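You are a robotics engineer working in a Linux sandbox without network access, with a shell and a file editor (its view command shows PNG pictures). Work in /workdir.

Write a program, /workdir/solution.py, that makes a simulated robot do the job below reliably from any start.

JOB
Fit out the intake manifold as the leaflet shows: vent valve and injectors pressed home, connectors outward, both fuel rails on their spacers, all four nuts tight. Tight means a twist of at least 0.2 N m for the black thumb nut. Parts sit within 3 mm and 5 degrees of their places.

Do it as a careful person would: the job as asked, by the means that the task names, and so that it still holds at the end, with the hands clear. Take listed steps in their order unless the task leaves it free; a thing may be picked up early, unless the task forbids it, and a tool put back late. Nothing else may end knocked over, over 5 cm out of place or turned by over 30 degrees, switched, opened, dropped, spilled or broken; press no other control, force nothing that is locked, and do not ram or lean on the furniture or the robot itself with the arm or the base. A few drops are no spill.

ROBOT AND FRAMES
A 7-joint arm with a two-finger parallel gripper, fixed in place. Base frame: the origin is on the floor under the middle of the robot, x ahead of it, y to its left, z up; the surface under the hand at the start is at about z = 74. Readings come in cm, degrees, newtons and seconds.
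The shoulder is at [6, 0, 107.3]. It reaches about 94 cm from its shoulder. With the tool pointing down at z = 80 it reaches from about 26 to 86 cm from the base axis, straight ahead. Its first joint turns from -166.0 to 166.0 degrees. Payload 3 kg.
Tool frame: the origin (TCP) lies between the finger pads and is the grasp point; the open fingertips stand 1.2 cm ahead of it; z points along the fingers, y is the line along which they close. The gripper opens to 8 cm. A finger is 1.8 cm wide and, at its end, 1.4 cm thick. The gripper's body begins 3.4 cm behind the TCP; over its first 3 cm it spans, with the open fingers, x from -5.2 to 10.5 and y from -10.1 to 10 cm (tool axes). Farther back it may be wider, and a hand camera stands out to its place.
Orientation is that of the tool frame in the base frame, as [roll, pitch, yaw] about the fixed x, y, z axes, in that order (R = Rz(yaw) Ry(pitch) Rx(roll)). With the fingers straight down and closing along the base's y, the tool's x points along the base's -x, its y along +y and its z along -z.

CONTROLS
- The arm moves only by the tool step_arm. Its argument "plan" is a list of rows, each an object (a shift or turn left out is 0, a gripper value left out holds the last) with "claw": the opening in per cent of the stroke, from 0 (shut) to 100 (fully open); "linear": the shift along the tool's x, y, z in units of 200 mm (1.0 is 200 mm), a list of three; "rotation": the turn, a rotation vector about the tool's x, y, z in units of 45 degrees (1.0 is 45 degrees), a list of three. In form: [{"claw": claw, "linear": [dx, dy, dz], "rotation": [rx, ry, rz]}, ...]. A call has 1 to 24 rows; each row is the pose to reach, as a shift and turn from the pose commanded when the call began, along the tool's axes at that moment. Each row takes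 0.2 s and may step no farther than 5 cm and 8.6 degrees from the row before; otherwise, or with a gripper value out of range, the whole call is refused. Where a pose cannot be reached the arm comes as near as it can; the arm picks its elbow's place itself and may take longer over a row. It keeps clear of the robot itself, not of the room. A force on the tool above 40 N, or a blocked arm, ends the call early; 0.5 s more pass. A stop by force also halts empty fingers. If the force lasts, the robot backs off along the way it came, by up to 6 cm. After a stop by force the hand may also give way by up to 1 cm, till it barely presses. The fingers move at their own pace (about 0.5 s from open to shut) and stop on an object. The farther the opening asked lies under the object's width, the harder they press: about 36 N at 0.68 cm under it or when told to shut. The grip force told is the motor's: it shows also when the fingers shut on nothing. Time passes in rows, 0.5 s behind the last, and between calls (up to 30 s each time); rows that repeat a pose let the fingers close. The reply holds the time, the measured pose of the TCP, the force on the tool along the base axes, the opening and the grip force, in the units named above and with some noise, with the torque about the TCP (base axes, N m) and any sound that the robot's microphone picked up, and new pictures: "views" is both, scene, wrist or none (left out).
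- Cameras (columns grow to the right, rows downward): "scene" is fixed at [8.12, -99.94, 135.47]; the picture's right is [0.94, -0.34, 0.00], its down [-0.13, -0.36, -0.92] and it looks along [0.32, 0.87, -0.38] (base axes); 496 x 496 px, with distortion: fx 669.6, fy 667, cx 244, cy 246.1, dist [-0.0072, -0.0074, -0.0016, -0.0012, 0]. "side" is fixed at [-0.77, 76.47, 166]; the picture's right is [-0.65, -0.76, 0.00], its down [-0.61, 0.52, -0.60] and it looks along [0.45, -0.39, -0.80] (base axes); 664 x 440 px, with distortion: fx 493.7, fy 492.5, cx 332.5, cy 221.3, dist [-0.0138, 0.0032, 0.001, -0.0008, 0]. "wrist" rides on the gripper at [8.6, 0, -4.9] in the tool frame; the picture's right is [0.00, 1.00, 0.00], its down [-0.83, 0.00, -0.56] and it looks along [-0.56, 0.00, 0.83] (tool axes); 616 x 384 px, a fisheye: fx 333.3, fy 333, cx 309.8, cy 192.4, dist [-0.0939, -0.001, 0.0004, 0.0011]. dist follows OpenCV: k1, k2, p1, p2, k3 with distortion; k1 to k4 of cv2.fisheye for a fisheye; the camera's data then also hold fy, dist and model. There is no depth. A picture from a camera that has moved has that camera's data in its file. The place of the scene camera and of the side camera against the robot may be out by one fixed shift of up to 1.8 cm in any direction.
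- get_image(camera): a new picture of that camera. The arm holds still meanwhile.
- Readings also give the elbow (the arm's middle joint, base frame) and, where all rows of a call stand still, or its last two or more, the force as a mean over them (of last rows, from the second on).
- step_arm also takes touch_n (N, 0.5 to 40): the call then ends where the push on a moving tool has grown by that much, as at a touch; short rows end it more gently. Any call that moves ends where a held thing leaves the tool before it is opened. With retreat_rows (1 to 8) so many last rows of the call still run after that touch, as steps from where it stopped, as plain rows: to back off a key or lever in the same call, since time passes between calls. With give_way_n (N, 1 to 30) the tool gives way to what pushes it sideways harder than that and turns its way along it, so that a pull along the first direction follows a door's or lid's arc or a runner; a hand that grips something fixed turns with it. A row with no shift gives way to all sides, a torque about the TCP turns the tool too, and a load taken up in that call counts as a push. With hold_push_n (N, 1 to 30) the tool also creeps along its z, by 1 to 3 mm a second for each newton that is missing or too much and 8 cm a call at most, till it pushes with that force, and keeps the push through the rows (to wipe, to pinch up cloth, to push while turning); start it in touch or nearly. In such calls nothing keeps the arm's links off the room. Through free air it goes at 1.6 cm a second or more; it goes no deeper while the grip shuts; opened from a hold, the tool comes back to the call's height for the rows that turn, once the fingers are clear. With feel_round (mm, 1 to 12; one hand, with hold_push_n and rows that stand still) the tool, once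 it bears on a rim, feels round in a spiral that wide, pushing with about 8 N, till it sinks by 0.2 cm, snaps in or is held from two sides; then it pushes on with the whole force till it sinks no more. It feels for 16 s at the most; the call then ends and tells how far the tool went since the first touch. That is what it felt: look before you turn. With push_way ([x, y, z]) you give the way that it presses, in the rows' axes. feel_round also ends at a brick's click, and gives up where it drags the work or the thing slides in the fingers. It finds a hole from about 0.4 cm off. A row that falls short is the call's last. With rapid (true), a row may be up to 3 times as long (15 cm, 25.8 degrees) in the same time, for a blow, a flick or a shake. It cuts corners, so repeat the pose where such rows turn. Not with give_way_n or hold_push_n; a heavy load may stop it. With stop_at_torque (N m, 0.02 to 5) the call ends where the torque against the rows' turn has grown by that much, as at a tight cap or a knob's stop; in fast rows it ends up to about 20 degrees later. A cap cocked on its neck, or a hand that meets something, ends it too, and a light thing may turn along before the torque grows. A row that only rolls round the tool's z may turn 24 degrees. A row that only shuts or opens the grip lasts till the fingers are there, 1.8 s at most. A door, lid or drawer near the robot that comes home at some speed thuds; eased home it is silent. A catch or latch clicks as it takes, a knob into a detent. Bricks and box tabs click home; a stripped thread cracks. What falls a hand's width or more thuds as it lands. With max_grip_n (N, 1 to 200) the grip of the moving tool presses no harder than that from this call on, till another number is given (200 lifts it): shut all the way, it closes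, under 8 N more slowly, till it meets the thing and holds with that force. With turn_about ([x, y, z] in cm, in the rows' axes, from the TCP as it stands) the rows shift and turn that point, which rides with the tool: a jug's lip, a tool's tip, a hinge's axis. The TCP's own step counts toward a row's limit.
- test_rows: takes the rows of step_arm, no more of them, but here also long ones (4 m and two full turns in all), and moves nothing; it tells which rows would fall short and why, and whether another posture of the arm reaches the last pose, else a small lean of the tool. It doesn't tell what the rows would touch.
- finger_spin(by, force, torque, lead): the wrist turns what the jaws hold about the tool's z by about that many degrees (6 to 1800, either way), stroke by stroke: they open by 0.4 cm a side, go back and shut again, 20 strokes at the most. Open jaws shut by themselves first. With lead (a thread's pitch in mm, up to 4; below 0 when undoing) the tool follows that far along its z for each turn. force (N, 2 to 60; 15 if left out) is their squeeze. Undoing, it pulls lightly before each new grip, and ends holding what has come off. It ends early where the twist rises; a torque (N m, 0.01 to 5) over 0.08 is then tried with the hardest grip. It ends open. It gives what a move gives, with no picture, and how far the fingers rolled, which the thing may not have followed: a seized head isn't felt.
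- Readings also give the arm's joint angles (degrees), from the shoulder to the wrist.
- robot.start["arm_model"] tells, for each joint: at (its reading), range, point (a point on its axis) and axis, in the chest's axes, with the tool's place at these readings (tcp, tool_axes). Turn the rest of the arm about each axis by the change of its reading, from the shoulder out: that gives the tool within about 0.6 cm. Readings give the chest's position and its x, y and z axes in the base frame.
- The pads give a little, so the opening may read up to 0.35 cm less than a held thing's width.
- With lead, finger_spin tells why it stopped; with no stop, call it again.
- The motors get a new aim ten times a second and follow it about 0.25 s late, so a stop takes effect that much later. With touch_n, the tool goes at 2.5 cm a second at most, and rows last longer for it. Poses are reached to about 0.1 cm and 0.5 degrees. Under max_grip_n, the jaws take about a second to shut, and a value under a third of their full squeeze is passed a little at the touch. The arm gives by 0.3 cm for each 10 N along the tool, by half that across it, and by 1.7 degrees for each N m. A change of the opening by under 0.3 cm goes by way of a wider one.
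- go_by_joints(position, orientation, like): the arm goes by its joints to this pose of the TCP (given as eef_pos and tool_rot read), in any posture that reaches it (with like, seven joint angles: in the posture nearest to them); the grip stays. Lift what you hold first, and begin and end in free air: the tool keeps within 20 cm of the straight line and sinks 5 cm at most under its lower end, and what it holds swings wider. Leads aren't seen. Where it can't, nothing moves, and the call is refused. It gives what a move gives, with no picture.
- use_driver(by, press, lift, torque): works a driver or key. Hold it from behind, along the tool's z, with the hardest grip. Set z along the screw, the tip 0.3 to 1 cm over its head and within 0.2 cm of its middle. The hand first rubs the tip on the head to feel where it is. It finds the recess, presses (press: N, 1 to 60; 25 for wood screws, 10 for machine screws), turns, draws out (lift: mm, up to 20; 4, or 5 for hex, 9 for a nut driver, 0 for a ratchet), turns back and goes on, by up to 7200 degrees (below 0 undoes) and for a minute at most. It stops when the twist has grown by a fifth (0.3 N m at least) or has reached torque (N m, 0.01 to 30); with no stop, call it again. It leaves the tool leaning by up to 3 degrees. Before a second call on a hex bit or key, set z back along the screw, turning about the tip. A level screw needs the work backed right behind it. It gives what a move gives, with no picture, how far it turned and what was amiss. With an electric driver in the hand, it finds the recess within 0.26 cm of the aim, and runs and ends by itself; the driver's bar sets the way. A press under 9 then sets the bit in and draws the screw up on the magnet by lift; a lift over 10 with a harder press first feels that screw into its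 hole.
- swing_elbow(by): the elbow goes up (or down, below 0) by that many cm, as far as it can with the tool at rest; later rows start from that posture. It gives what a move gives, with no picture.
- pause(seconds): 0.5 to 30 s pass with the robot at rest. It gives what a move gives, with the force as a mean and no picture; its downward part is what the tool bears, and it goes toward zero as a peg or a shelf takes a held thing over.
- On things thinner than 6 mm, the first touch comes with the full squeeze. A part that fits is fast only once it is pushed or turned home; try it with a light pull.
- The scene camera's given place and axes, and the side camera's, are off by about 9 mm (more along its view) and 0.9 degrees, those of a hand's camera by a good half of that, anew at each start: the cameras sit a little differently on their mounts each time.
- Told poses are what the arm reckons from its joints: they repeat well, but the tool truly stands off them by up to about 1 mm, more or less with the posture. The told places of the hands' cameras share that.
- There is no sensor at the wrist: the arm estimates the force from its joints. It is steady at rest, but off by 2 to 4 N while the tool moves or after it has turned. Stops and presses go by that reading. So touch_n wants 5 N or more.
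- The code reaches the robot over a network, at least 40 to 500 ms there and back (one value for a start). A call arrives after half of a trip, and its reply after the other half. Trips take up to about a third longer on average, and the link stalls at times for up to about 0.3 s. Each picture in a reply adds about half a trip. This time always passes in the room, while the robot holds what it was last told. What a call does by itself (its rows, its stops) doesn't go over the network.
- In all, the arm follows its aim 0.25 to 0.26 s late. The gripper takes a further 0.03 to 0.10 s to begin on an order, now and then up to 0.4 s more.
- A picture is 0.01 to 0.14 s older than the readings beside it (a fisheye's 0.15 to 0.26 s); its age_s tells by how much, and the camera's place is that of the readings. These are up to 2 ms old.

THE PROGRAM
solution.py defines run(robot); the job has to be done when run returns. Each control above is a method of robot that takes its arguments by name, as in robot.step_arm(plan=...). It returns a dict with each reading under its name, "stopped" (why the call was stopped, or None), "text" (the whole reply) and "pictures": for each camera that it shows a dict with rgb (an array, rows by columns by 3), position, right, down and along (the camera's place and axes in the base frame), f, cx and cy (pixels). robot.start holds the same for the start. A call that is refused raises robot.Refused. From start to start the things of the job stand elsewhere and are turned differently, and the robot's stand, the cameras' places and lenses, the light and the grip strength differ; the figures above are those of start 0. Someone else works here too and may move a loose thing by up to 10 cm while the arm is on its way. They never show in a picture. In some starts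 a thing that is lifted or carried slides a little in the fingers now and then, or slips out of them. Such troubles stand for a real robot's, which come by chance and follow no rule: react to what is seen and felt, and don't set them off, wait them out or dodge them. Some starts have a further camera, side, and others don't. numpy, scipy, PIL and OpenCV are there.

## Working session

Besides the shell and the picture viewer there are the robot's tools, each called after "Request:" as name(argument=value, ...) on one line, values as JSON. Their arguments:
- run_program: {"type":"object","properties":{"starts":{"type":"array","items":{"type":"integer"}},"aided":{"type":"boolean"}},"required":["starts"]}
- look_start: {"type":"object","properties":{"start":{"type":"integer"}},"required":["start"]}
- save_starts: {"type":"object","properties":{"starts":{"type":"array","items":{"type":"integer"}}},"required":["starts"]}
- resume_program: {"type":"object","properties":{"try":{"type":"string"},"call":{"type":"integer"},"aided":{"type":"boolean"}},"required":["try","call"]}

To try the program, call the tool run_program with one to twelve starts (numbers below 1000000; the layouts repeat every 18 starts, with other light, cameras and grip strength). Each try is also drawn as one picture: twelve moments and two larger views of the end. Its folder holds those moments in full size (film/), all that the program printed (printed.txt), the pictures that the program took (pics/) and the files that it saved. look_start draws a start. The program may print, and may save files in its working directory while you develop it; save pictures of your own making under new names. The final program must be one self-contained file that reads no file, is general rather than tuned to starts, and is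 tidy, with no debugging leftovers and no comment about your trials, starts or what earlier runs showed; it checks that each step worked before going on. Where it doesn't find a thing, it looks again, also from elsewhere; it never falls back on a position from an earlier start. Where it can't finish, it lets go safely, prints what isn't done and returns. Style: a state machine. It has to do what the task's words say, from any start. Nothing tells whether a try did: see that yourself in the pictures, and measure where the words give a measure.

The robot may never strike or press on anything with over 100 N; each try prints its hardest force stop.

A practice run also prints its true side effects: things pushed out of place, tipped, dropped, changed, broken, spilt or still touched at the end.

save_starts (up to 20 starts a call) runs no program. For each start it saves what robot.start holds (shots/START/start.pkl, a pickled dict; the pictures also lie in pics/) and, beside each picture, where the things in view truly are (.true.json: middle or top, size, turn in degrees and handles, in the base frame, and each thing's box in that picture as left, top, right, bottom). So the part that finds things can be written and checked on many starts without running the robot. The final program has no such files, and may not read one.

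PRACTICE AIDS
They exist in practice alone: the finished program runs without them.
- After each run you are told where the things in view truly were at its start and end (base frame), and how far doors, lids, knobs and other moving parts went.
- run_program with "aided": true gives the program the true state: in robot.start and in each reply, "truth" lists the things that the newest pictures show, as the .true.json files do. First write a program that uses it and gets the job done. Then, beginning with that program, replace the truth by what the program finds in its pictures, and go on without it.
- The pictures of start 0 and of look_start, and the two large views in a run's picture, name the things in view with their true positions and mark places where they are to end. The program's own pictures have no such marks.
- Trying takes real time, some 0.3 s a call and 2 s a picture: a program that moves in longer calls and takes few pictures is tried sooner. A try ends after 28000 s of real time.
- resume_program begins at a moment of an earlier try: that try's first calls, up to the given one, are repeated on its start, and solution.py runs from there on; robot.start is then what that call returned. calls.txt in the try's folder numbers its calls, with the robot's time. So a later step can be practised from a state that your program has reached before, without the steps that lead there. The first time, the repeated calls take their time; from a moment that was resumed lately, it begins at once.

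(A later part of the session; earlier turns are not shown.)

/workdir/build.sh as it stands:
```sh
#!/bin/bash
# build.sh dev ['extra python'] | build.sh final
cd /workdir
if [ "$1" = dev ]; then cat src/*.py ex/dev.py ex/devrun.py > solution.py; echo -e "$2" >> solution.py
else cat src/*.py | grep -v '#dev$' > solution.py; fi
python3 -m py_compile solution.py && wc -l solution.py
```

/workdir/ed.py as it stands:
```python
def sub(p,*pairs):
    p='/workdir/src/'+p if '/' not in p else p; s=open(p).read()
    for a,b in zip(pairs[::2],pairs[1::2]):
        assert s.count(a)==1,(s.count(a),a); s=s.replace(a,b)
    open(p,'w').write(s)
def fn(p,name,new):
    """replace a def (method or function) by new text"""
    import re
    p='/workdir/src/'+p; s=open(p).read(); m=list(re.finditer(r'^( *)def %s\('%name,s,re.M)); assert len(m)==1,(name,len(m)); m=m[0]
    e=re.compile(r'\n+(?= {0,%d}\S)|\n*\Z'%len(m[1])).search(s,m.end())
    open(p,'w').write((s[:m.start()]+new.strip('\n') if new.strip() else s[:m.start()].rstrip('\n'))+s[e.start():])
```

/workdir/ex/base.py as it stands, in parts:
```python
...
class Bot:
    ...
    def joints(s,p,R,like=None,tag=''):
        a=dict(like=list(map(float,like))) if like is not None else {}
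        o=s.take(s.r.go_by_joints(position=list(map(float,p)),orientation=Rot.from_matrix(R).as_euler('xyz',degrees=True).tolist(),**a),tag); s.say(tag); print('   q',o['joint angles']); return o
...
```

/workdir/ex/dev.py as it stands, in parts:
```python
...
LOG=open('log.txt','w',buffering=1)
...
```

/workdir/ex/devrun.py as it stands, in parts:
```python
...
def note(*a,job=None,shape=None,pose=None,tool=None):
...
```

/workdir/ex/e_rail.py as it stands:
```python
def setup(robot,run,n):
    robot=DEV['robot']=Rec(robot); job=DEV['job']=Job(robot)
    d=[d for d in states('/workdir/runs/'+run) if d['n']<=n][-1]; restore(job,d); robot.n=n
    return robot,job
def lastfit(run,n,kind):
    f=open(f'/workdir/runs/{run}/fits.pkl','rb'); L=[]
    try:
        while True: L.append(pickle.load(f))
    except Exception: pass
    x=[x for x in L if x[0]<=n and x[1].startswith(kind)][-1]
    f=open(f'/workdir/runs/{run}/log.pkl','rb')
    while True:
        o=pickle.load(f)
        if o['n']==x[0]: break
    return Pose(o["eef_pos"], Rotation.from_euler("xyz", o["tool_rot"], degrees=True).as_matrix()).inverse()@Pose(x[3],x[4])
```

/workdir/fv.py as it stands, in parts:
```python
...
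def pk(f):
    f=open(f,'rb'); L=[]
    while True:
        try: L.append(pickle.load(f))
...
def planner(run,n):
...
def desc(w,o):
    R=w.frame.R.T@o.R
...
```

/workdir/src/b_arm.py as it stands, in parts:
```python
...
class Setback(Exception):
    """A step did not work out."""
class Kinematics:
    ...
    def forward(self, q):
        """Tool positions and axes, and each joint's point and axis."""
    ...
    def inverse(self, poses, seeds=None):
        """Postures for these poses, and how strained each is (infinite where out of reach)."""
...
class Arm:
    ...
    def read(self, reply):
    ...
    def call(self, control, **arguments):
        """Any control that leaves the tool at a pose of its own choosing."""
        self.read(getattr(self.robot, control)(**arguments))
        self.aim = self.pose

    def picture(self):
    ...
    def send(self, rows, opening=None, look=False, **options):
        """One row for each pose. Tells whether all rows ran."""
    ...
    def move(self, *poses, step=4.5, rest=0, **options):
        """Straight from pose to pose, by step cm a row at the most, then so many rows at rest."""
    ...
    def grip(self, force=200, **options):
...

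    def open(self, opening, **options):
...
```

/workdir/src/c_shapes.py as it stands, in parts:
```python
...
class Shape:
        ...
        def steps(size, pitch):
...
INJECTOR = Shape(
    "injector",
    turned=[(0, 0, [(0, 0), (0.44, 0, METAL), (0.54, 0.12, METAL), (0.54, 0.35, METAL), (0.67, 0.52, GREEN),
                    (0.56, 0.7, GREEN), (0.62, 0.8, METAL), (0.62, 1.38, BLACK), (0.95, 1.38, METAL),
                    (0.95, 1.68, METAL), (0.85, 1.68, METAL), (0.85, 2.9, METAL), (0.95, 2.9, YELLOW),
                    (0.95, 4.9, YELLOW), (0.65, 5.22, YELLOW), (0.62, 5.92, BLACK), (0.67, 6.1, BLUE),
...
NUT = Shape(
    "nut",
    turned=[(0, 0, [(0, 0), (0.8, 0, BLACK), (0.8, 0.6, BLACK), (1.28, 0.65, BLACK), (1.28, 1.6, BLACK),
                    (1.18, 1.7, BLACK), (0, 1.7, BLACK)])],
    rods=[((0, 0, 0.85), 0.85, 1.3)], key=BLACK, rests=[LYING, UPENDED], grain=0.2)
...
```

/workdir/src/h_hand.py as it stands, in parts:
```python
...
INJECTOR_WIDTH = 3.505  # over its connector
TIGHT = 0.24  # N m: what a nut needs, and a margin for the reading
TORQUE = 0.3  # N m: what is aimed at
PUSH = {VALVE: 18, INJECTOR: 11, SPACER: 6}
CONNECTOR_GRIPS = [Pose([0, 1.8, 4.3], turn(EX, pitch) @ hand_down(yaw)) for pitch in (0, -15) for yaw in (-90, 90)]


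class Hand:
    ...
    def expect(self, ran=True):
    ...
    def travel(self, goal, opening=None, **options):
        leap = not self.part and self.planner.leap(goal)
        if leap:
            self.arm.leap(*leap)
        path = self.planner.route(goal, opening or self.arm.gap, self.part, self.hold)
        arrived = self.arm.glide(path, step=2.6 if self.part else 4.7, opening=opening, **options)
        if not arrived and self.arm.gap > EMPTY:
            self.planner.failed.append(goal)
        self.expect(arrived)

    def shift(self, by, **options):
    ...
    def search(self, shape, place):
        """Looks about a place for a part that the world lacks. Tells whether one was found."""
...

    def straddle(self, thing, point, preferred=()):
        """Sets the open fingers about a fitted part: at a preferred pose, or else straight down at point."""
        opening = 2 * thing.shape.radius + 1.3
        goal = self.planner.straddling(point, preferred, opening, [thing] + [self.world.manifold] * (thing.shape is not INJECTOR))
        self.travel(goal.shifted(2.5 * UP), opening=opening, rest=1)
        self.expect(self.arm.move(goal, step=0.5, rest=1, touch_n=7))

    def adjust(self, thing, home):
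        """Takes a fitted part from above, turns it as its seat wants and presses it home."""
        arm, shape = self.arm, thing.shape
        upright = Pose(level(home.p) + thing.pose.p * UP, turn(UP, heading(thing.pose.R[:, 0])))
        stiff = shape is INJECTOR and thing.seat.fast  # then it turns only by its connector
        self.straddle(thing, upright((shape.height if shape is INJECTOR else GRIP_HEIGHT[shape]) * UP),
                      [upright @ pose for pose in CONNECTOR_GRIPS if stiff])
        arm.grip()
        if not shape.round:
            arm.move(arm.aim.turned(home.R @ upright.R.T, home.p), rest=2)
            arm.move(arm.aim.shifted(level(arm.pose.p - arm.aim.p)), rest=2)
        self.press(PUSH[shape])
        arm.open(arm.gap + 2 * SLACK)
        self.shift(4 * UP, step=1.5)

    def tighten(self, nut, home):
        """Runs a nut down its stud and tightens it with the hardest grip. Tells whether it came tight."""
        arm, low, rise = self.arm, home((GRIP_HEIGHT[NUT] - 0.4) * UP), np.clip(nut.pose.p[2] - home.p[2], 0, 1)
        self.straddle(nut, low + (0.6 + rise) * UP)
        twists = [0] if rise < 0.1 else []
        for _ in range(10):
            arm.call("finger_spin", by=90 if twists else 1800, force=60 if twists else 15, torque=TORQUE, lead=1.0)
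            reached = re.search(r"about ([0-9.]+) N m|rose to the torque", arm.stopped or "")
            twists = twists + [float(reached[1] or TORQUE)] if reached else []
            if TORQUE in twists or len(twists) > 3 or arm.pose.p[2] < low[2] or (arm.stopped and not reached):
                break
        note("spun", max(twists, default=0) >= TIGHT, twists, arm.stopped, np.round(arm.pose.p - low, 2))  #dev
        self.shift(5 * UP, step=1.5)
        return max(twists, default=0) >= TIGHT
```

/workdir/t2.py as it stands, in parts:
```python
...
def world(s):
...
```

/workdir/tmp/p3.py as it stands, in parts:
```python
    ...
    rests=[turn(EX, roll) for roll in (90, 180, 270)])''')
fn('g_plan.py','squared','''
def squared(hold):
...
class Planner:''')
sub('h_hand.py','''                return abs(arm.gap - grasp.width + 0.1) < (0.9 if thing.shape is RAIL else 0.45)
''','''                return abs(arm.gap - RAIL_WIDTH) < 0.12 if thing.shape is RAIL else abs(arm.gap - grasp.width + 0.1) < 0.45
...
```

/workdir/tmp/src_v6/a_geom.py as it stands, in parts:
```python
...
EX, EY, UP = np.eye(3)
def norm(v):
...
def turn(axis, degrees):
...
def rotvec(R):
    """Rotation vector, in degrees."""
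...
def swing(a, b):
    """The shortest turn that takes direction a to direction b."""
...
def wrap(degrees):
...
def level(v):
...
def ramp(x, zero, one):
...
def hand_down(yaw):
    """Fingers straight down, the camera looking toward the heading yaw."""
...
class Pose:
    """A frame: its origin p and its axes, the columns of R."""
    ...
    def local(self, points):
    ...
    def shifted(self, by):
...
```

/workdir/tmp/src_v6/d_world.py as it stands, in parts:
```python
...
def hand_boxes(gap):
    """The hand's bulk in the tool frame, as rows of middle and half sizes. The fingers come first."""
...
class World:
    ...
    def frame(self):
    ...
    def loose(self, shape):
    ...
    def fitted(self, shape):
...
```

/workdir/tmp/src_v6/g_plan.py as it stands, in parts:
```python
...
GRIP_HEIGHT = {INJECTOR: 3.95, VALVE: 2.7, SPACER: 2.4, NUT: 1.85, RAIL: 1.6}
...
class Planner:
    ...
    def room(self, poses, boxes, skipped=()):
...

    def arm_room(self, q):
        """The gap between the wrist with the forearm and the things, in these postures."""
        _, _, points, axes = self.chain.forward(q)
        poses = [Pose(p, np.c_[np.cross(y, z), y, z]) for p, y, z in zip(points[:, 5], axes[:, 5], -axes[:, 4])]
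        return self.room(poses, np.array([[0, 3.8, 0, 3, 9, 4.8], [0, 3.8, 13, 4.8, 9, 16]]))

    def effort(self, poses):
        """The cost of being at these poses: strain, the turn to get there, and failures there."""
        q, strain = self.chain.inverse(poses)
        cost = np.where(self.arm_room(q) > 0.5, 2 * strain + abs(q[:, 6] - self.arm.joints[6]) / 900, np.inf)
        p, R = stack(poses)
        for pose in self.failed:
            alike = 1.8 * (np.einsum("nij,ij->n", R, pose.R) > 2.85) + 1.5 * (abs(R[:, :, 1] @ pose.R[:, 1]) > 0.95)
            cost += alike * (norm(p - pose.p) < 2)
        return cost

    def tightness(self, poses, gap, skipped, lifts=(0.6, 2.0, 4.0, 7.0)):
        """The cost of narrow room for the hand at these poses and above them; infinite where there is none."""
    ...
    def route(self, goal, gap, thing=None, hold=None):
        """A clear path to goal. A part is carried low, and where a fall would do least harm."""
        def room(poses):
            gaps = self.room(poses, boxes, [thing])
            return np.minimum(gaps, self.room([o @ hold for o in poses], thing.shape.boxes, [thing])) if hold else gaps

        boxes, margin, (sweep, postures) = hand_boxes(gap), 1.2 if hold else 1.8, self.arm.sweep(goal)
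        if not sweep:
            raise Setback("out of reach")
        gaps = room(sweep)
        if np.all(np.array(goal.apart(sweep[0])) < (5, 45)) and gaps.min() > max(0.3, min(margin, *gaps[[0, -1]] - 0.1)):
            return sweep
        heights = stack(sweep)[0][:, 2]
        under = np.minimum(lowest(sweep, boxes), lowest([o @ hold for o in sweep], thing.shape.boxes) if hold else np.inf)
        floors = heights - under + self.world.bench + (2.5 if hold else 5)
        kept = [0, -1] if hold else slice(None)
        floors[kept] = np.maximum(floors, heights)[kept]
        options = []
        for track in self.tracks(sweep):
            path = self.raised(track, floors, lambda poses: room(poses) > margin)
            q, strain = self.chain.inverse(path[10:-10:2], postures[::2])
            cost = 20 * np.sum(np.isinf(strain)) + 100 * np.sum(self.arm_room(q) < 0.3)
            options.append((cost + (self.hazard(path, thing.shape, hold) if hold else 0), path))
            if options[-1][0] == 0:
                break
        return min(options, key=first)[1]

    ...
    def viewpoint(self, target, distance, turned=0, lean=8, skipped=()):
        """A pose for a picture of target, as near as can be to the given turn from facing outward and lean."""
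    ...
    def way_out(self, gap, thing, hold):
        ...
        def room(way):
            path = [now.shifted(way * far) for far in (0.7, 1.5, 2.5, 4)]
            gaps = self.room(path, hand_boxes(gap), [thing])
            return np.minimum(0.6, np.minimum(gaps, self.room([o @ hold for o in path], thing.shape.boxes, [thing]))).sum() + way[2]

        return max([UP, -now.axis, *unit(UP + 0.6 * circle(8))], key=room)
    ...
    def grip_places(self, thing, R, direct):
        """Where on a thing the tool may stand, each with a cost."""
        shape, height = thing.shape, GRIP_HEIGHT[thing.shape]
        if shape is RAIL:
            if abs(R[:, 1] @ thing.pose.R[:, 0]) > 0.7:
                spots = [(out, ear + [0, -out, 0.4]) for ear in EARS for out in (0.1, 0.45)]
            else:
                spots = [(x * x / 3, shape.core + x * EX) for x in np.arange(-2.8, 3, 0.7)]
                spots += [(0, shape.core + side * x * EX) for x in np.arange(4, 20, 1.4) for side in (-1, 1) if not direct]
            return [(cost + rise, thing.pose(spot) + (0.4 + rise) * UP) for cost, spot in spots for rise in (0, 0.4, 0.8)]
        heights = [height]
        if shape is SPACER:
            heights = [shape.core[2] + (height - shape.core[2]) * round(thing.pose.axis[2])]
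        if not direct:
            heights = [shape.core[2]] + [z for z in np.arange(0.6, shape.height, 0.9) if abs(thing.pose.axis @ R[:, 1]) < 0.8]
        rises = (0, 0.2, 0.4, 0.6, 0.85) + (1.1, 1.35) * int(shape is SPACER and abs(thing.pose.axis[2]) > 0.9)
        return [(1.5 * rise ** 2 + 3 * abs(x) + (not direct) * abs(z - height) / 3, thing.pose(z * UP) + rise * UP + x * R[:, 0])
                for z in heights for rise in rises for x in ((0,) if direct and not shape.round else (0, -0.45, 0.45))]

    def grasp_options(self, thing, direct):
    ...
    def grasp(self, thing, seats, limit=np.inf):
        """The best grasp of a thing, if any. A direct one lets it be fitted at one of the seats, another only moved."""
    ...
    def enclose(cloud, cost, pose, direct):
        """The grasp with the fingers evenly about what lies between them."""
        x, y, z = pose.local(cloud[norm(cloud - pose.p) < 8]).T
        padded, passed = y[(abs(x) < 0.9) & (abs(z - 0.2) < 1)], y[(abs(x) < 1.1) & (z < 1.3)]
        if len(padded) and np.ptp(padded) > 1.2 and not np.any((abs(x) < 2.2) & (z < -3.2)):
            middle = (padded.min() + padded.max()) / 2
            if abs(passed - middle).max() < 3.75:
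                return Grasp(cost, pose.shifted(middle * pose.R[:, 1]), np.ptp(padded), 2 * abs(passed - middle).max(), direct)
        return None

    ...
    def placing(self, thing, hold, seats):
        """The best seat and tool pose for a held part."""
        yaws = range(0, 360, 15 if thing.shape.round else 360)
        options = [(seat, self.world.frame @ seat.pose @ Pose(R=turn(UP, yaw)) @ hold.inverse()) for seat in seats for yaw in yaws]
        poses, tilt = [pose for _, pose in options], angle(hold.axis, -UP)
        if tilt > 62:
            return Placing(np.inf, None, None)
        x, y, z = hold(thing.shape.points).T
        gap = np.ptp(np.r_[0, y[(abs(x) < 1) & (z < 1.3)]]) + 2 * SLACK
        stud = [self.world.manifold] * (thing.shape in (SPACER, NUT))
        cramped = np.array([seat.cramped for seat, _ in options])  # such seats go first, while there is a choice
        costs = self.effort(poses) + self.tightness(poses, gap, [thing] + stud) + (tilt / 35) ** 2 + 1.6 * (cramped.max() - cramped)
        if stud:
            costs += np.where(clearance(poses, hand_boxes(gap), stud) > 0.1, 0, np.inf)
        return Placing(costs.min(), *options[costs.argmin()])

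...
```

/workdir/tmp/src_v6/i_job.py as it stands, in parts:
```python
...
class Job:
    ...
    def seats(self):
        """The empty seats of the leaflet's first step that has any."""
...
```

```bash
cd /workdir; python3 ls.py 029_start118 0:9999 n | cut -c1-130
```

```text
open T -.01
spin None [.02 -.09 .89]
open T -.208
spin None [.05 -.04 .51]
open T -.118
spin the twist at the wrist rose to the torque asked for [-.02 -.06 .45]
open T .12
stroke 72 3 {'stop_at_torque': .05} False yaw -18.6 T .059 [-1.4 .4 .9] [.07 -.02 .34]
open T .059
stroke 72 3 {'stop_at_torque': .1} False yaw 17.9 T -.1 [.6 1.9 1.6] [-.08 -.07 .31]
open T -.1
grip T .12
stroke 72 3 {'stop_at_torque': .2} False yaw -39.2 T .13 [-.8 1.2 -.5] [.03 -.02 .27]
rest T .08
open T .009
grip T .01
stroke 72 3 {'stop_at_torque': .25} False yaw -38.7 T -.01 [.4 1.2 .] [.04 .01 .27]
rest T -.03
open T -.061
grip T -.15
stroke 72 3 {'stop_at_torque': .3} False yaw -.3 T .01 [2.9 -.8 1.9] [.06 -.05 .26]
rest T -.06
open T .001
grip T .09
stroke 72 3 {'stop_at_torque': .35} False yaw -2.5 T -.05 [.1 1.1 2.4] [.02 -.04 .38]
rest T -.101
open T -.061
stroke -80 4 {} True yaw -40.3 T -.09 [. -.4 .2] [-. -.09 .31]
open T .001
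stroke -80 4 {} True yaw -40.2 T -.12 [-2.7 -2.5 2.] [-. -.09 .32]
open T -.08
stroke 16 4 {} True yaw -24.4 T -.13 [3.8 .6 .7] [.08 .03 .31]
stroke 16 4 {} True yaw -8.4 T -.12 [2.6 1. 1.1] [.11 .01 .3]
stroke 16 4 {} True yaw 7.6 T -.14 [5.6 -1.7 1.3] [.11 -.04 .3]
stroke 16 4 {} True yaw 23.7 T -.252 [5.7 -.3 1.5] [.11 -.08 .3]
stroke 16 4 {} True yaw 39.9 T -.234 [4.2 -.2 2.1] [.1 -.11 .31]
open T -.175
stroke 16 4 {} True yaw -24.5 T -.15 [1.3 -.6 2.2] [.04 .01 .27]
stroke 16 4 {} True yaw -8.2 T -.16 [.2 .2 2.1] [.05 -.01 .27]
stroke 16 4 {} True yaw 7.7 T -.211 [5.1 -.7 1.6] [.08 -.03 .25]
stroke 16 4 {} True yaw 23.7 T -.362 [3.5 -.4 1.4] [.04 -.06 .26]
stroke 16 4 {} True yaw 39.3 T -.41 [-1.5 -.5 2.] [-.01 -.08 .26]
open T -.191
stroke 16 4 {} True yaw -24.7 T -.33 [-.9 .8 3.2] [.05 -.01 .31]
stroke 16 4 {} True yaw -8.5 T -.261 [-1.4 2.1 1.9] [.03 -.06 .32]
stroke 16 4 {} True yaw 7.5 T -.251 [1.5 -1.3 1.5] [-. -.07 .31]
stroke 16 4 {} True yaw 23.4 T -.261 [2.1 -2.6 2.5] [.03 -.07 .31]
stroke 16 4 {} True yaw 39.3 T -.381 [.6 -1.5 2.] [-.02 -.08 .32]
open T -.171
stroke -80 4 {} True yaw -40.3 T -.11 [1.8 -2.9 1.2] [-.01 -.08 .31]
open T -.12
stroke 96 4 {'stop_at_torque': .1} False yaw -15.4 T .089 [.6 .8 .9] [.01 -.06 .3]
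open T .099
stroke 96 4 {'stop_at_torque': .2} False yaw -6.8 T .0 [.2 1.7 .3] [.04 -.04 .26]
open T -.059
stroke 96 4 {'stop_at_torque': .2} False yaw -31.0 T -.01 [1. .8 .1] [.01 -.02 .33]
open T -.04
```

```bash
cd /workdir && cat > k2.py <<'E'
from fv import *
L=pk('runs/029_start118/log.pkl')
print([ (o['n'],len(o.get('truth') or [])) for o in L[:6]]); print(L[4]['text']); print(L[10]['text']); print(L[22]['text'])
E
python3 k2.py; ls runs/029_start118; cat runs/029_start118/printed.txt | head
```

```text
[(0, 16), (591, 16), (592, 16), (593, 16), (594, 16), (595, 16)]
time_s: 2125.2
eef_pos: [63.76, -32.19, 89.18]
tool_rot: [-179.8, 0.9, 19.2]
wrist_force: [1.6, 3.1, 1.6]
mean force: [1.7, 3.21, 1.71]
torque: [-0.71, -0.08, 0.22]
finger_gap: 3.9
grip_force: 0.1
joint angles: [0.7, 37.3, -34.2, 99.6, 25.0, 51.7, 116.7]
elbow: [30.6, -4.31, 128.3]
joints allow a turn about the tool's z of: [10.0, -360.0]
chest position: [-0.02, -0.01, 107.29]
chest axes: [[1.0, 0.0, 0.0], [0.0, 1.0, 0.0], [0.0, 0.0, 1.0]]
time_s: 2272.5
eef_pos: [63.72, -32.16, 88.74]
tool_rot: [179.5, -0.4, -170.7]
wrist_force: [0.4, 0.1, -0.1]
mean force: [0.32, 0.18, -0.07]
torque: [-0.02, -0.06, -0.12]
finger_gap: 3.87
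grip_force: 0.0
joint angles: [-5.7, 35.4, -26.6, 100.2, 20.1, 49.8, -50.7]
elbow: [29.8, -6.08, 128.8]
joints allow a turn about the tool's z of: [190.0, -200.0]
chest position: [-0.02, -0.01, 107.29]
chest axes: [[1.0, 0.0, 0.0], [0.0, 1.0, 0.0], [0.0, 0.0, 1.0]]
time_s: 2295.1
eef_pos: [63.77, -32.12, 88.55]
tool_rot: [-179.8, -0.3, -109.7]
wrist_force: [0.1, 0.0, -0.6]
torque: [-0.05, 0.05, -0.02]
finger_gap: 3.93
grip_force: 0.2
joint angles: [-18.1, 32.6, -12.1, 101.6, 8.7, 46.5, -104.7]
elbow: [28.07, -9.11, 129.6]
joints allow a turn about the tool's z of: [250.0, -140.0]
chest position: [-0.02, -0.01, 107.29]
chest axes: [[1.0, 0.0, 0.0], [0.0, 1.0, 0.0], [0.0, 0.0, 1.0]]
calls.txt
film
film.png
log.pkl
log.txt
printed.txt
solution.py
```

```bash
cd /workdir && cat > k2.py <<'E'
from fv import *
run=sys.argv[1]; a,b=map(int,sys.argv[2].split(':'))
for o in pk(f'runs/{run}/log.pkl'):
    if not a<=o['n']<=b: continue
    t=[t for t in o['truth'] if 'nut' in t['name'] and norm(level(np.array(t['centre'])-o['eef_pos']))<2 and o['eef_pos'][2]<90.5]
    if t: print(o['n'],o.get('call','')[:6],{k[:9]:v for k,v in o.get('args',{}).items() if k in('stop_at_torque','by')},'g%.2f/%.0f'%(o['finger_gap'],o['grip_force']),'yaw',o['tool_rot'][2],'T',o['torque'][2],'nut',t[0]['yaw'],t[0]['centre'][2],(o['stopped'] or '')[-28:])
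E
python3 k2.py 029_start118 0:999 | head -90
```

```text
(no output)
```

```bash
cd /workdir && grep '#' runs/029_start118/log.txt | sed -n '1p;3p;4p;$p' | cut -c1-150; cat > ex/e10.py <<'E'
def run(robot):
    robot,job=setup(robot,'028_start118',590); arm,hand,w,pl=job.arm,job.hand,job.world,job.planner
    P=lambda *a:print(*a,file=LOG)
    try:
        home=min((w.frame@s.pose for s in job.steps[4]),key=lambda o:norm(o.p-arm.pose.p)); low=home(1.45*UP); R0=arm.pose.R
        def yaw(): return round(rotvec(R0.T@arm.pose.R)[2],1)
        def tq(): return round(float(arm.torque@arm.pose.axis),2)
        def nut():
            arm.view=None; arm.move(arm.aim,look=True); t=min((t for t in robot.truth if 'nut' in t['name']),key=lambda t:norm(t['centre']-arm.pose.p)); return t['yaw'],t['centre'][2]
        def rest(n): return [(arm.move(arm.aim),tq())[1] for _ in range(n)]
        def stroke(deg,step,force,z=0.3,**k):
            arm.move(Pose(low+z*UP,R0@turn(UP,-deg/2)),rest=1); arm.send([arm.aim]*3,opening=0,max_grip_n=force)
            a=arm.aim; n=int(abs(deg)/step)
            ran=arm.send([a@Pose(R=turn(UP,deg*(i+1)/n)) for i in range(n)],**k); T=[tq()]+rest(2); g=arm.gap,arm.squeeze; arm.open(3.9)
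            P('stroke',deg,step,force,z,g,'T',T,[tq()]+rest(1),nut())
        for z in (0.95,0.6,0.35):
            arm.move(Pose(low+z*UP,R0),rest=1); arm.call('finger_spin',by=1800 if z>0.4 else 500,force=6,torque=0.08,lead=1.0); P('spin',arm.stopped,robot.last['fingers rolled'],np.round(arm.pose.p-low,2),nut())
        for k in range(12):
            before=nut(); stroke(192,8,5)
            if abs(wrap(nut()[0]-before[0]))<90: break
        for f in (8,12,16,200,200,200): stroke(60,3,f)
        stroke(60,3,200,z=0.0); stroke(60,3,200,z=-0.2); stroke(20,1,200,z=0); stroke(120,20,200,z=0)
        stroke(-80,4,200,z=0)
        for k in range(8): stroke(12,3,200,z=0)
        arm.move(arm.aim.shifted(6*UP))
    except Exception: print(traceback.format_exc(),file=LOG); print(traceback.format_exc()[-600:])
E
./build.sh dev "$(cat ex/e_rail.py ex/e10.py)"
```

```text
  #591 1  t=2062/1(1.1) p=[63.71, -32.12, 89.66] F=[0.1, -0.4, -0.4] gap=3.90/0  
  #593 finger_spin {'by': 1800, 'force': 15, 'torque': 0.22, 'lead': 1.0} t=2124/87(85.1) p=[63.76, -32.19, 89.18] F=[1.7, 3.3, 1.8] gap=3.90/0  {'fin
  #594 1  t=2125/89(1.8) p=[63.76, -32.19, 89.18] F=[1.6, 3.1, 1.6] gap=3.90/0  
  #676 2  t=2409/666(1.0) p=[63.71, -32.09, 94.57] F=[1.1, 0.8, -1.1] gap=3.90/0  
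2328 solution.py
```

Request:
resume_program(try="028_start118", call=590, aided=true)

```text
start 118: the program ran to its end; ended at 2438 s after 172 calls; force stops 0; side effects: none; picture: runs/030_start118/film.png
truly, at the start (base frame, cm): rail spacer middle [38.8, -29.1, 75.5], turned -103.0 degrees; rail spacer middle [45.3, -53.8, 76.3], turned -66.0 degrees; rail spacer middle [58.9, -42.4, 75.5], turned -53.0 degrees; rail spacer middle [56.0, -71.7, 75.5], turned 167.0 degrees; fuel rail middle [75.5, 9.4, 75.2], turned -94.0 degrees; fuel rail middle [76.3, -49.2, 75.2], turned -90.0 degrees; fuel injector middle [48.2, 23.9, 74.9], turned 100.0 degrees; fuel injector middle [58.2, 21.5, 74.9], turned 51.0 degrees; fuel injector middle [65.9, 3.3, 74.9], turned 131.0 degrees; fuel injector middle [40.8, 15.0, 74.9], turned 169.0 degrees; fuel injector middle [40.6, 0.7, 74.9], turned 163.0 degrees; fuel injector middle [89.2, 7.3, 74.9], turned -20.0 degrees; fuel injector middle [69.7, 23.1, 74.9], turned 84.0 degrees; fuel injector middle [37.8, 5.6, 74.9], turned -5.0 degrees; black thumb nut middle [66.1, -60.1, 74.8], turned 91.0 degrees; black thumb nut middle [68.3, -47.1, 74.8], turned 52.0 degrees
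truly, at the end (base frame, cm): rail spacer middle [48.2, -9.8, 84.5], turned -75.0 degrees; rail spacer middle [48.1, -32.2, 84.5], turned -46.0 degrees; rail spacer middle [63.7, -32.2, 84.5], turned -29.0 degrees; rail spacer middle [63.8, -9.8, 84.5], turned 109.0 degrees; fuel rail middle [46.9, -21.0, 85.6], turned -90.0 degrees; fuel rail middle [65.1, -21.0, 85.6], turned 90.0 degrees; fuel injector middle [45.0, -37.8, 82.3], turned -90.0 degrees; fuel injector middle [67.0, -37.8, 82.3], turned 91.0 degrees; fuel injector middle [67.0, -26.6, 82.3], turned 91.0 degrees; fuel injector middle [67.0, -4.2, 82.3], turned 90.0 degrees; fuel injector middle [45.0, -15.4, 82.3], turned -90.0 degrees; fuel injector middle [45.0, -4.2, 82.3], turned -91.0 degrees; fuel injector middle [67.0, -15.4, 82.3], turned 90.0 degrees; fuel injector middle [45.0, -26.6, 82.3], turned -88.0 degrees; black thumb nut middle [66.1, -60.1, 74.8], turned 91.0 degrees; black thumb nut middle [48.2, -9.8, 87.6], turned 47.0 degrees
```

```bash
cd /workdir; python3 ls.py 030_start118 0:9999 n | cut -c1-130
```

```text
spin None 606.0 [-.02 -.07 .88] (47.0, 87.6)
spin None 911.0 [-. -.08 .5] (47.0, 87.6)
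spin None 500.0 [.03 -.11 .39] (47.0, 87.6)
stroke 192 8 5 .3 (2.55, 5.6) T [-.2, -.2, -.19] [-.17, -.17] (47.0, 87.6)
stroke 60 3 8 .3 (2.52, 8.6) T [-.09, -.17, -.13] [-.14, -.15] (47.0, 87.6)
stroke 60 3 12 .3 (2.52, 9.9) T [-.13, -.11, -.11] [-.11, -.1] (47.0, 87.6)
stroke 60 3 16 .3 (2.52, 14.5) T [-.11, -.1, -.09] [-.1, -.11] (47.0, 87.6)
stroke 60 3 200 .3 (2.49, 21.2) T [-.06, -.08, -.04] [-.05, -.03] (47.0, 87.6)
stroke 60 3 200 .3 (2.49, 20.7) T [-.05, -.14, -.1] [-.08, -.1] (47.0, 87.6)
stroke 60 3 200 .3 (2.49, 21.2) T [-.05, -.04, -.02] [-.03, -.02] (47.0, 87.6)
stroke 60 3 200 .0 (2.49, 21.0) T [-.02, -.04, -.08] [-.09, -.09] (47.0, 87.6)
stroke 60 3 200 -.2 (2.49, 20.4) T [-.1, -.04, -.05] [-.04, -.02] (47.0, 87.6)
stroke 20 1 200 0 (2.49, 20.6) T [-.11, .01, -.02] [-.03, -.05] (47.0, 87.6)
stroke 120 20 200 0 (2.49, 20.7) T [-.05, -.09, -.12] [-.14, -.14] (47.0, 87.6)
stroke -80 4 200 0 (2.49, 21.2) T [.23, .17, .19] [.2, .22] (47.0, 87.6)
stroke 12 3 200 0 (2.55, 21.3) T [.13, .14, .11] [.18, .2] (47.0, 87.6)
stroke 12 3 200 0 (2.52, 21.0) T [.07, .12, .12] [.16, .17] (47.0, 87.6)
stroke 12 3 200 0 (2.52, 20.9) T [.13, .1, .1] [.12, .09] (47.0, 87.6)
stroke 12 3 200 0 (2.52, 20.9) T [.04, .07, .07] [.09, .07] (47.0, 87.6)
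stroke 12 3 200 0 (2.55, 21.2) T [-.07, -.07, -.07] [-.03, -.04] (47.0, 87.6)
stroke 12 3 200 0 (2.52, 21.2) T [.12, .11, .13] [.08, .09] (47.0, 87.6)
stroke 12 3 200 0 (2.52, 21.6) T [.18, .2, .21] [.19, .2] (47.0, 87.6)
stroke 12 3 200 0 (2.52, 21.3) T [.15, .16, .17] [.13, .12] (47.0, 87.6)
```

```bash
cd /workdir && cat > ex/e10.py <<'E'
def run(robot):
    robot,job=setup(robot,'028_start118',590); arm,hand,w,pl=job.arm,job.hand,job.world,job.planner
    P=lambda *a:print(*a,file=LOG)
    try:
        home=min((w.frame@s.pose for s in job.steps[4]),key=lambda o:norm(o.p-[48.2,-9.8,87])); low=home(1.45*UP); R0=hand_down(-40)
        arm.move(arm.aim.shifted(6*UP),Pose(low+6*UP,R0),rest=1); arm.move(Pose(low+.3*UP,R0),step=1)
        def tq(): return round(float(arm.torque@arm.pose.axis),2)
        def nut():
            t=min((t for t in robot.truth if 'nut' in t['name']),key=lambda t:norm(t['centre']-arm.pose.p)); return t['yaw'],t['centre']
        def stroke(deg,step,force,z=0.1,**k):
            arm.move(Pose(low+z*UP,R0@turn(UP,-deg/2)),rest=1); arm.send([arm.aim]*3,opening=0,max_grip_n=force)
            a=arm.aim; n=int(abs(deg)/step)
            ran=arm.send([a@Pose(R=turn(UP,deg*(i+1)/n)) for i in range(n)],**k); T=[tq()]; arm.move(arm.aim); T+=[tq()]; g=arm.gap,arm.squeeze; arm.open(3.9,look=True)
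            P('stroke',deg,step,force,z,g,'T',T,tq(),nut())
        stroke(-120,8,200); stroke(24,6,200)
        for f in (5,5,9,14,200,200,200): stroke(64,4,f)
        stroke(60,4,200,z=-0.2); stroke(20,2,200); stroke(20,2,200); stroke(20,2,200); stroke(120,20,200)
        arm.move(arm.aim.shifted(6*UP))
    except Exception: print(traceback.format_exc(),file=LOG); print(traceback.format_exc()[-600:])
E
./build.sh dev "$(cat ex/e_rail.py ex/e10.py)"
```

```text
2321 solution.py
```

Request:
resume_program(try="028_start118", call=590, aided=true)

```text
start 118: the program ran to its end; ended at 2203 s after 73 calls; force stops 0; side effects: none; picture: runs/031_start118/film.png
truly, at the start (base frame, cm): rail spacer middle [38.8, -29.1, 75.5], turned -103.0 degrees; rail spacer middle [45.3, -53.8, 76.3], turned -66.0 degrees; rail spacer middle [58.9, -42.4, 75.5], turned -53.0 degrees; rail spacer middle [56.0, -71.7, 75.5], turned 167.0 degrees; fuel rail middle [75.5, 9.4, 75.2], turned -94.0 degrees; fuel rail middle [76.3, -49.2, 75.2], turned -90.0 degrees; fuel injector middle [48.2, 23.9, 74.9], turned 100.0 degrees; fuel injector middle [58.2, 21.5, 74.9], turned 51.0 degrees; fuel injector middle [65.9, 3.3, 74.9], turned 131.0 degrees; fuel injector middle [40.8, 15.0, 74.9], turned 169.0 degrees; fuel injector middle [40.6, 0.7, 74.9], turned 163.0 degrees; fuel injector middle [89.2, 7.3, 74.9], turned -20.0 degrees; fuel injector middle [69.7, 23.1, 74.9], turned 84.0 degrees; fuel injector middle [37.8, 5.6, 74.9], turned -5.0 degrees; black thumb nut middle [66.1, -60.1, 74.8], turned 91.0 degrees; black thumb nut middle [68.3, -47.1, 74.8], turned 52.0 degrees
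truly, at the end (base frame, cm): rail spacer middle [48.2, -9.8, 84.5], turned -75.0 degrees; rail spacer middle [48.1, -32.2, 84.5], turned -46.0 degrees; rail spacer middle [63.7, -32.2, 84.5], turned -29.0 degrees; rail spacer middle [63.8, -9.8, 84.5], turned 109.0 degrees; fuel rail middle [46.9, -21.0, 85.6], turned -90.0 degrees; fuel rail middle [65.1, -21.0, 85.6], turned 90.0 degrees; fuel injector middle [45.0, -37.8, 82.3], turned -90.0 degrees; fuel injector middle [67.0, -37.8, 82.3], turned 91.0 degrees; fuel injector middle [67.0, -26.6, 82.3], turned 91.0 degrees; fuel injector middle [67.0, -4.2, 82.3], turned 90.0 degrees; fuel injector middle [45.0, -15.4, 82.3], turned -90.0 degrees; fuel injector middle [45.0, -4.2, 82.3], turned -91.0 degrees; fuel injector middle [67.0, -15.4, 82.3], turned 90.0 degrees; fuel injector middle [45.0, -26.6, 82.3], turned -88.0 degrees; black thumb nut middle [66.1, -60.1, 74.8], turned 91.0 degrees; black thumb nut middle [48.2, -9.8, 87.6], turned 43.0 degrees
```

```bash
cd /workdir; python3 ls.py 031_start118 0:9999 n | cut -c1-130
```

```text
stroke -120 8 200 .1 (2.49, 20.8) T [.35, .22] .03 (48.0, [48.2, -9.8, 87.6])
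stroke 24 6 200 .1 (2.49, 20.2) T [-.06, .02] .04 (48.0, [48.2, -9.8, 87.6])
stroke 64 4 5 .1 (2.55, 3.2) T [-.16, -.14] -.1 (48.0, [48.2, -9.8, 87.6])
stroke 64 4 5 .1 (2.55, 3.8) T [-.17, -.18] -.18 (48.0, [48.2, -9.8, 87.6])
stroke 64 4 9 .1 (2.52, 8.1) T [-.1, .0] .02 (48.0, [48.2, -9.8, 87.6])
stroke 64 4 14 .1 (2.52, 12.4) T [-.1, -.07] -.04 (48.0, [48.2, -9.8, 87.6])
stroke 64 4 200 .1 (2.49, 21.6) T [-.35, -.3] -.13 (47.0, [48.2, -9.8, 87.6])
stroke 64 4 200 .1 (2.49, 21.4) T [-.07, .02] -.01 (47.0, [48.2, -9.8, 87.6])
stroke 64 4 200 .1 (2.49, 20.9) T [-.26, -.17] -.1 (46.0, [48.2, -9.8, 87.6])
stroke 60 4 200 -.2 (2.52, 20.9) T [-.28, -.19] -.09 (46.0, [48.2, -9.8, 87.6])
stroke 20 2 200 .1 (2.52, 21.3) T [.07, .03] .08 (45.0, [48.2, -9.8, 87.6])
stroke 20 2 200 .1 (2.52, 20.8) T [-.19, -.17] -.02 (45.0, [48.2, -9.8, 87.6])
stroke 20 2 200 .1 (2.52, 21.1) T [-.19, -.07] -.05 (45.0, [48.2, -9.8, 87.6])
stroke 120 20 200 .1 (2.52, 21.3) T [-.26, -.26] -.27 (43.0, [48.2, -9.8, 87.6])
```

```bash
cd /workdir && python3 - <<'E'
from ed import *
fn('h_hand.py','tighten','''
    def tighten(self, nut, home):
        """Runs a nut down its stud, then turns on until a firm grip slips on it. Tells whether it came tight."""
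        def centre():
            arm.open(opening)
            self.expect(arm.move(Pose(point, swing(arm.aim.axis, -UP) @ arm.aim.R), step=0.5, rest=1))

        arm, point, tight = self.arm, home(GRIP_HEIGHT[NUT] * UP), False
        opening = self.straddle(nut, point)
        degrees = 360 * np.clip(nut.pose.p[2] - home.p[2] + 0.3, 0.1, 1.2) / THREAD
        while degrees > 30 and not tight:
            reply = arm.call("finger_spin", by=min(degrees, 1800), force=FIRM if degrees < 900 else 15, torque=TORQUE, lead=10 * THREAD)
            reached = re.search(r"about ([0-9.]+) N m|rose to the torque", arm.stopped or "")
            tight = bool(reached) and float(reached[1] or TORQUE) >= TORQUE
            degrees -= max(reply.get("fingers rolled", 0), 300)
            note("spun", tight, reply.get("fingers rolled"), arm.stopped, np.round(arm.pose.p - point, 2))  #dev
            centre()
        arm.move(arm.aim @ Pose(R=turn(UP, min(0, arm.chain.high[6] - 100 - arm.joints[6]))))
        arm.grip(FIRM)
        arm.move(arm.aim @ Pose(R=turn(UP, 80)))
        arm.open(opening)
        self.shift(5 * UP, step=1.5)
        return tight
''')
fn('h_hand.py','straddle','''
    def straddle(self, thing, point, preferred=()):
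        """Sets the fingers about a fitted part: with a preferred grip, or else straight down at point. Returns their opening."""
        plain = 2 * thing.shape.radius + 1.3, [Pose(point, self.world.frame.R @ hand_down(yaw)) for yaw in range(0, 360, 15)]
        opening, goal = self.planner.straddling([*preferred, plain], [thing] + [self.world.manifold] * (thing.shape is not INJECTOR))
        self.travel(goal.shifted(2.5 * UP), opening=opening, rest=1)
        self.expect(self.arm.move(goal, step=0.5, rest=1, touch_n=7))
        return opening
''')
fn('g_plan.py','straddling','''
    def straddling(self, grips, skipped):
        """The best opening and pose, from openings with their poses that are given in order of preference."""
        options = []
        for rank, (gap, poses) in enumerate(grips):
            options += zip(3 * rank + self.effort(poses, 2.5) + self.tightness(poses, gap, skipped), itertools.repeat(gap), poses)
        cost, gap, pose = min(options, key=first)
        if not np.isfinite(cost):
            raise Setback("no room above a fitted part")
        return gap, pose
''')
fn('g_plan.py','leap','''
    def leap(self, goal, thing, hold):
        """A pose over goal, with its posture, to go to by the joints where rows would leave the arm twisted; or None."""
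        arm, highs = self.arm, [goal.shifted((max(0, self.arm.aim.p[2] - goal.p[2]) + more) * UP) for more in (0, 6, 15)]
        (usual, *ends), (_, *strains) = self.chain.inverse([goal, *highs])
        flipped, folded = abs(arm.joints[4] - usual[4]) > 110, usual[3] > self.chain.high[3]
        adrift = arm.joints[2] < 20 if folded else abs(arm.joints[2]) > 25 or abs(arm.joints[6] - usual[6]) > 90
        if folded:
            ends = self.chain.inverse(highs, ends + ELBOW_OUT)[0]
        for high, end, strain in zip(highs[:3 if flipped or folded else 1], ends, strains):
            if (flipped or (adrift and not thing)) and strain < 1 + 2 * (flipped or folded):
                postures = np.linspace(arm.joints, end, 40)
                p, R = self.chain.forward(postures)[:2]
                gaps = self.laden_room(list(map(Pose, p, R)), arm.gap, thing, hold)
                if (gaps.min() > min(1.9, gaps[0] - 0.1 if flipped else 2) and self.arm_room(postures).min() > 1.9
                        and norm(p - np.linspace(p[0], p[-1], 40)).max() < 17 and p[:, 2].min() > min(p[[0, -1], 2]) - 4):
                    return high, end
        return None
''')
sub('g_plan.py','''    def effort(self, poses):
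        """The cost of being at these poses: strain, the turn to get there, and failures there."""
        q, strain = self.chain.inverse(poses)
''','''    def effort(self, poses, lift=0):
        """The cost of being at these poses, and so far above: strain, the turn to get there, and failures there."""
        q, strain = self.chain.inverse(poses)
        if lift:
            strain = np.maximum(strain, self.chain.inverse([o.shifted(lift * UP) for o in poses])[1])
''','''    def arm_room(self, q):''','''    def laden_room(self, poses, gap, thing, hold):
        """Room for the hand together with what it may hold."""
        gaps = self.room(poses, hand_boxes(gap), [thing])
        return np.minimum(gaps, self.room([o @ hold for o in poses], thing.shape.boxes, [thing])) if hold else gaps

    def arm_room(self, q):''',
'''        def room(poses):
            gaps = self.room(poses, boxes, [thing])
            return np.minimum(gaps, self.room([o @ hold for o in poses], thing.shape.boxes, [thing])) if hold else gaps

''','''        room = functools.partial(self.laden_room, gap=gap, thing=thing, hold=hold)
''',
'''            path = [now.shifted(way * far) for far in (0.7, 1.5, 2.5, 4)]
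            gaps = self.room(path, hand_boxes(gap), [thing])
            return np.minimum(0.6, np.minimum(gaps, self.room([o @ hold for o in path], thing.shape.boxes, [thing]))).sum() + way[2]
''','''            path = [now.shifted(way * far) for far in (0.7, 1.5, 2.5, 4)]
            return np.minimum(0.6, self.laden_room(path, gap, thing, hold)).sum() + way[2]
''',
'''            cost = 20 * np.sum(np.isinf(strain)) + 100 * np.sum(self.arm_room(q) < 0.3)
''','''            cost = np.sum(20 * np.isinf(strain) + 100 * (self.arm_room(q) < 0.3) + (q[:, 5] < 8))  # a straight wrist may flip
''',
'''        costs = self.effort(poses) + self.tightness(poses, gap, [thing] + stud) + (tilt / 35) ** 2 + 1.6 * (cramped.max() - cramped)
''','''        costs = self.effort(poses, seats[0].depth + 2.4) + self.tightness(poses, gap, [thing] + stud)
        costs += (tilt / 35) ** 2 + 1.6 * (cramped.max() - cramped)
''',
'''PROBE = ''','''ELBOW_OUT = np.array([-45, -22, 65, -5, 60, 20, -35])  # from a tightly folded posture, to the side where the forearm has room
PROBE = ''',
'''        return [(1.5 * rise ** 2 + 3 * abs(x) + (not direct) * abs(z - height) / 3, thing.pose(z * UP) + rise * UP + x * R[:, 0])
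                for z in heights for rise in rises for x in ((0,) if direct and not shape.round else (0, -0.45, 0.45))]
''','''        spots = [z * UP for z in heights] + [height * UP + 2.15 * EY] * (shape is INJECTOR and not direct)
        return [(1.5 * rise ** 2 + 3 * abs(x) + (not direct) * norm(spot - height * UP) / 3, thing.pose(spot) + rise * UP + x * R[:, 0])
                for spot in spots for rise in rises for x in ((0,) if direct and not shape.round else (0, -0.45, 0.45))]
''','np.ptp(padded) > 1.2','np.ptp(padded) > 1.1')
sub('h_hand.py','''TIGHT = 0.24  # N m: what a nut needs, and a margin for the reading
TORQUE = 0.3  # N m: what is aimed at
''','''THREAD = 0.1  # the studs' pitch
TORQUE = 0.23  # N m: what a nut needs, and a margin
FIRM = 28      # a grip that slips on a nut well above that twist
''','''CONNECTOR_GRIPS = [Pose([0, 1.8, 4.3], turn(EX, pitch) @ hand_down(yaw)) for pitch in (0, -15) for yaw in (-90, 90)]
''','''CONNECTOR_GRIPS = [  # openings and poses: on the connector's sides, and from its end across the injector
    (3.2, [Pose([0, 1.8, 4.3], turn(EX, pitch) @ hand_down(yaw)) for pitch in (0, -15) for yaw in (-90, 90)]),
    (4.6, [Pose([0, 0.84, 4.3], turn(EY, pitch) @ hand_down(yaw)) for pitch in range(-40, 41, 10) for yaw in (0, 180)])]
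''','[upright @ pose for pose in CONNECTOR_GRIPS if stiff]','[(opening, [upright @ pose for pose in poses]) for opening, poses in CONNECTOR_GRIPS if stiff]',
'leap = not self.part and self.planner.leap(goal)','leap = self.planner.leap(goal, self.part, self.hold)')
sub('b_arm.py','''        self.read(getattr(self.robot, control)(**arguments))
        self.aim = self.pose
''','''        reply = getattr(self.robot, control)(**arguments)
        self.read(reply)
        self.aim = self.pose
        return reply
''')
E
cat > g26.py <<'E'
from fv import *
import time
w,si,arm,pl,steps=planner('028_start121',420)
t=w.loose(INJECTOR)[0]
F=[f for f in pk('runs/028_start121/fits.pkl') if f[1]=='confirm'][-1]; t.pose=Pose(F[3],F[4])
t0=time.time(); g=pl.grasp(t,[s for s in steps[1] if not s.done]); print(time.time()-t0, g and (g.cost,g.width,g.opening,desc(w,g.pose)))
for n in (44,50,52):
    w,si,arm,pl,steps=planner('028_start108',n)
    t=min(w.loose(INJECTOR),key=lambda t:norm(t.middle-arm.pose.p))
    goal=pl.viewpoint(t.middle,27,-70,17); r=pl.leap(goal,*((t,arm.pose.inverse()@t.pose) if n==44 else (None,None))); print(n,arm.joints,r and (r[0].p,r[1]))
for n in (252,282,355):
    w,si,arm,pl,steps=planner('028_start114',n)
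    t=min(w.fitted(INJECTOR),key=lambda t:norm(t.middle-arm.pose.p)); up=t.pose
    try:
        gap,g=pl.straddling([(o,[up@p for p in P]) for o,P in CONNECTOR_GRIPS],[t]); r=pl.leap(g.shifted(2.5*UP),None,None); print(n,gap,desc(w,g),arm.chain.inverse([g]),r and (r[0].p,r[1]))
    except Setback as e: print(n,w.frame.local(t.middle),e)
w,si,arm,pl,steps=planner('028_start114',601); r=pl.leap(Pose([33.14,2.79,91.1],hand_down(0)),None,None); print(r and (r[0].p,r[1]))
E
python3 g26.py
```

```text
1.6033058166503906 (np.float64(12.65256668869352), np.float64(5.278598405914054), 8.0, '[23.2  3.1  1.8] h0 p39 r0')
44 [ -10.9   41.9  -16.6  102.3 -147.7  -32.7  118.6] (array([ 55.12, -15.37,  96.79]), array([-25.18,   2.02,   3.93, 133.46,  24.39,  44.96,  79.87]))
50 [ -31.7   26.   -17.5  129.2 -139.2  -26.    84.3] (array([ 39.81, -23.22,  93.64]), array([-41.86, -10.47,   3.61, 153.58,  29.46,  38.3 ,  74.15]))
52 [ -35.4   22.9  -13.   125.9 -145.6  -32.8  117.9] None
252 3.2 [ -5.7 -12.    9.2] h86 p0 r-1 (array([[ 40.38,  -5.97,  -0.12, 172.65,  -3.45,  14.46,  46.9 ]]), array([0.7])) None
282 4.6 [ 16.9 -11.    9.2] h7 p39 r0 (array([[-28.64,  -3.84,   4.59, 168.45,  46.4 ,  49.39,  17.31]]), array([0.35])) None
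355 4.6 [  5.6 -11.    9.1] h177 p41 r0 (array([[ 40.51,   0.16,  -4.42, 163.57, -40.21,  52.94, -15.82]]), array([0.13])) (array([29.87,  8.45, 91.78]), array([ 41.86, -18.14,  -3.07, 164.41, -33.06,  68.2 , -25.79]))
(array([33.14,  2.79, 97.95]), array([-46.14, -72.7 ,  56.47, 168.5 ,  54.09,  79.27, -36.39]))
```

```bash
cd /workdir && python3 - <<'E'
from ed import *
sub('g_plan.py','''[height * UP + 2.15 * EY] * (shape is INJECTOR and not direct)''','''[height * UP + out * EY for out in (2.15, 2.7) if shape is INJECTOR and not direct]''',
'''        padded, passed = y[(abs(x) < 0.9) & (abs(z - 0.2) < 1)], y[(abs(x) < 1.1) & (z < 1.3)]
''','''        padded, sure = (y[(abs(x) < 0.9 - rim) & (abs(z - 0.2) < 1 - rim)] for rim in (0, 0.3))
        passed = y[(abs(x) < 1.1) & (z < 1.3)]
''','''            middle = (padded.min() + padded.max()) / 2
''','''            middle = (padded.min() + padded.max()) / 2
            cost += 2 * (not direct) * ramp(np.ptp(padded) - np.ptp(np.r_[middle, sure]), 0.3, 1.5)  # held by the pads' rims only
''')
E
cat >> g26.py <<'E'
w,si,arm,pl,steps=planner('028_start108',52); t=min(w.loose(INJECTOR),key=lambda t:norm(t.middle-arm.pose.p))
goal=pl.viewpoint(t.middle,27,-70,17)
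for more in (0,6,15):
    q,s=pl.chain.inverse([goal.shifted(more*UP)]); P=np.linspace(arm.joints,q[0],40); p,R=pl.chain.forward(P)[:2]
    print(q,s,pl.laden_room(list(map(Pose,p,R)),8,None,None).min(),pl.arm_room(P).min(),norm(p - np.linspace(p[0], p[-1], 40)).max(),p[:,2].min()-p[0,2])
E
python3 g26.py
```

```text
1.8369345664978027 (np.float64(12.244480047858058), np.float64(1.6811694583704497), 6.8, '[23.7  3.1  1.7] h0 p29 r0')
44 [ -10.9   41.9  -16.6  102.3 -147.7  -32.7  118.6] (array([ 55.12, -15.37,  96.79]), array([-25.18,   2.02,   3.93, 133.46,  24.39,  44.96,  79.87]))
50 [ -31.7   26.   -17.5  129.2 -139.2  -26.    84.3] (array([ 39.81, -23.22,  93.64]), array([-41.86, -10.47,   3.61, 153.58,  29.46,  38.3 ,  74.15]))
52 [ -35.4   22.9  -13.   125.9 -145.6  -32.8  117.9] None
252 3.2 [ -5.7 -12.    9.2] h86 p0 r-1 (array([[ 40.38,  -5.97,  -0.12, 172.65,  -3.45,  14.46,  46.9 ]]), array([0.7])) None
282 4.6 [ 16.9 -11.    9.2] h7 p39 r0 (array([[-28.64,  -3.84,   4.59, 168.45,  46.4 ,  49.39,  17.31]]), array([0.35])) None
355 4.6 [  5.6 -11.    9.1] h177 p41 r0 (array([[ 40.51,   0.16,  -4.42, 163.57, -40.21,  52.94, -15.82]]), array([0.13])) (array([29.87,  8.45, 91.78]), array([ 41.86, -18.14,  -3.07, 164.41, -33.06,  68.2 , -25.79]))
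(array([33.14,  2.79, 97.95]), array([-46.14, -72.7 ,  56.47, 168.5 ,  54.09,  79.27, -36.39]))
[[ 39.95  -9.62   2.85 150.84  22.09  48.05  50.24]] [0.] 2.0 2.0 26.073110083963776 0.0
[[ 39.47 -16.7    2.35 147.75  19.37  57.86  53.73]] [0.] 2.0 2.0 27.486179629798606 0.0
[[ 39.12 -23.35   1.58 139.91  16.97  71.91  57.72]] [0.] 2.0 2.0 30.118909582295583 0.0
```

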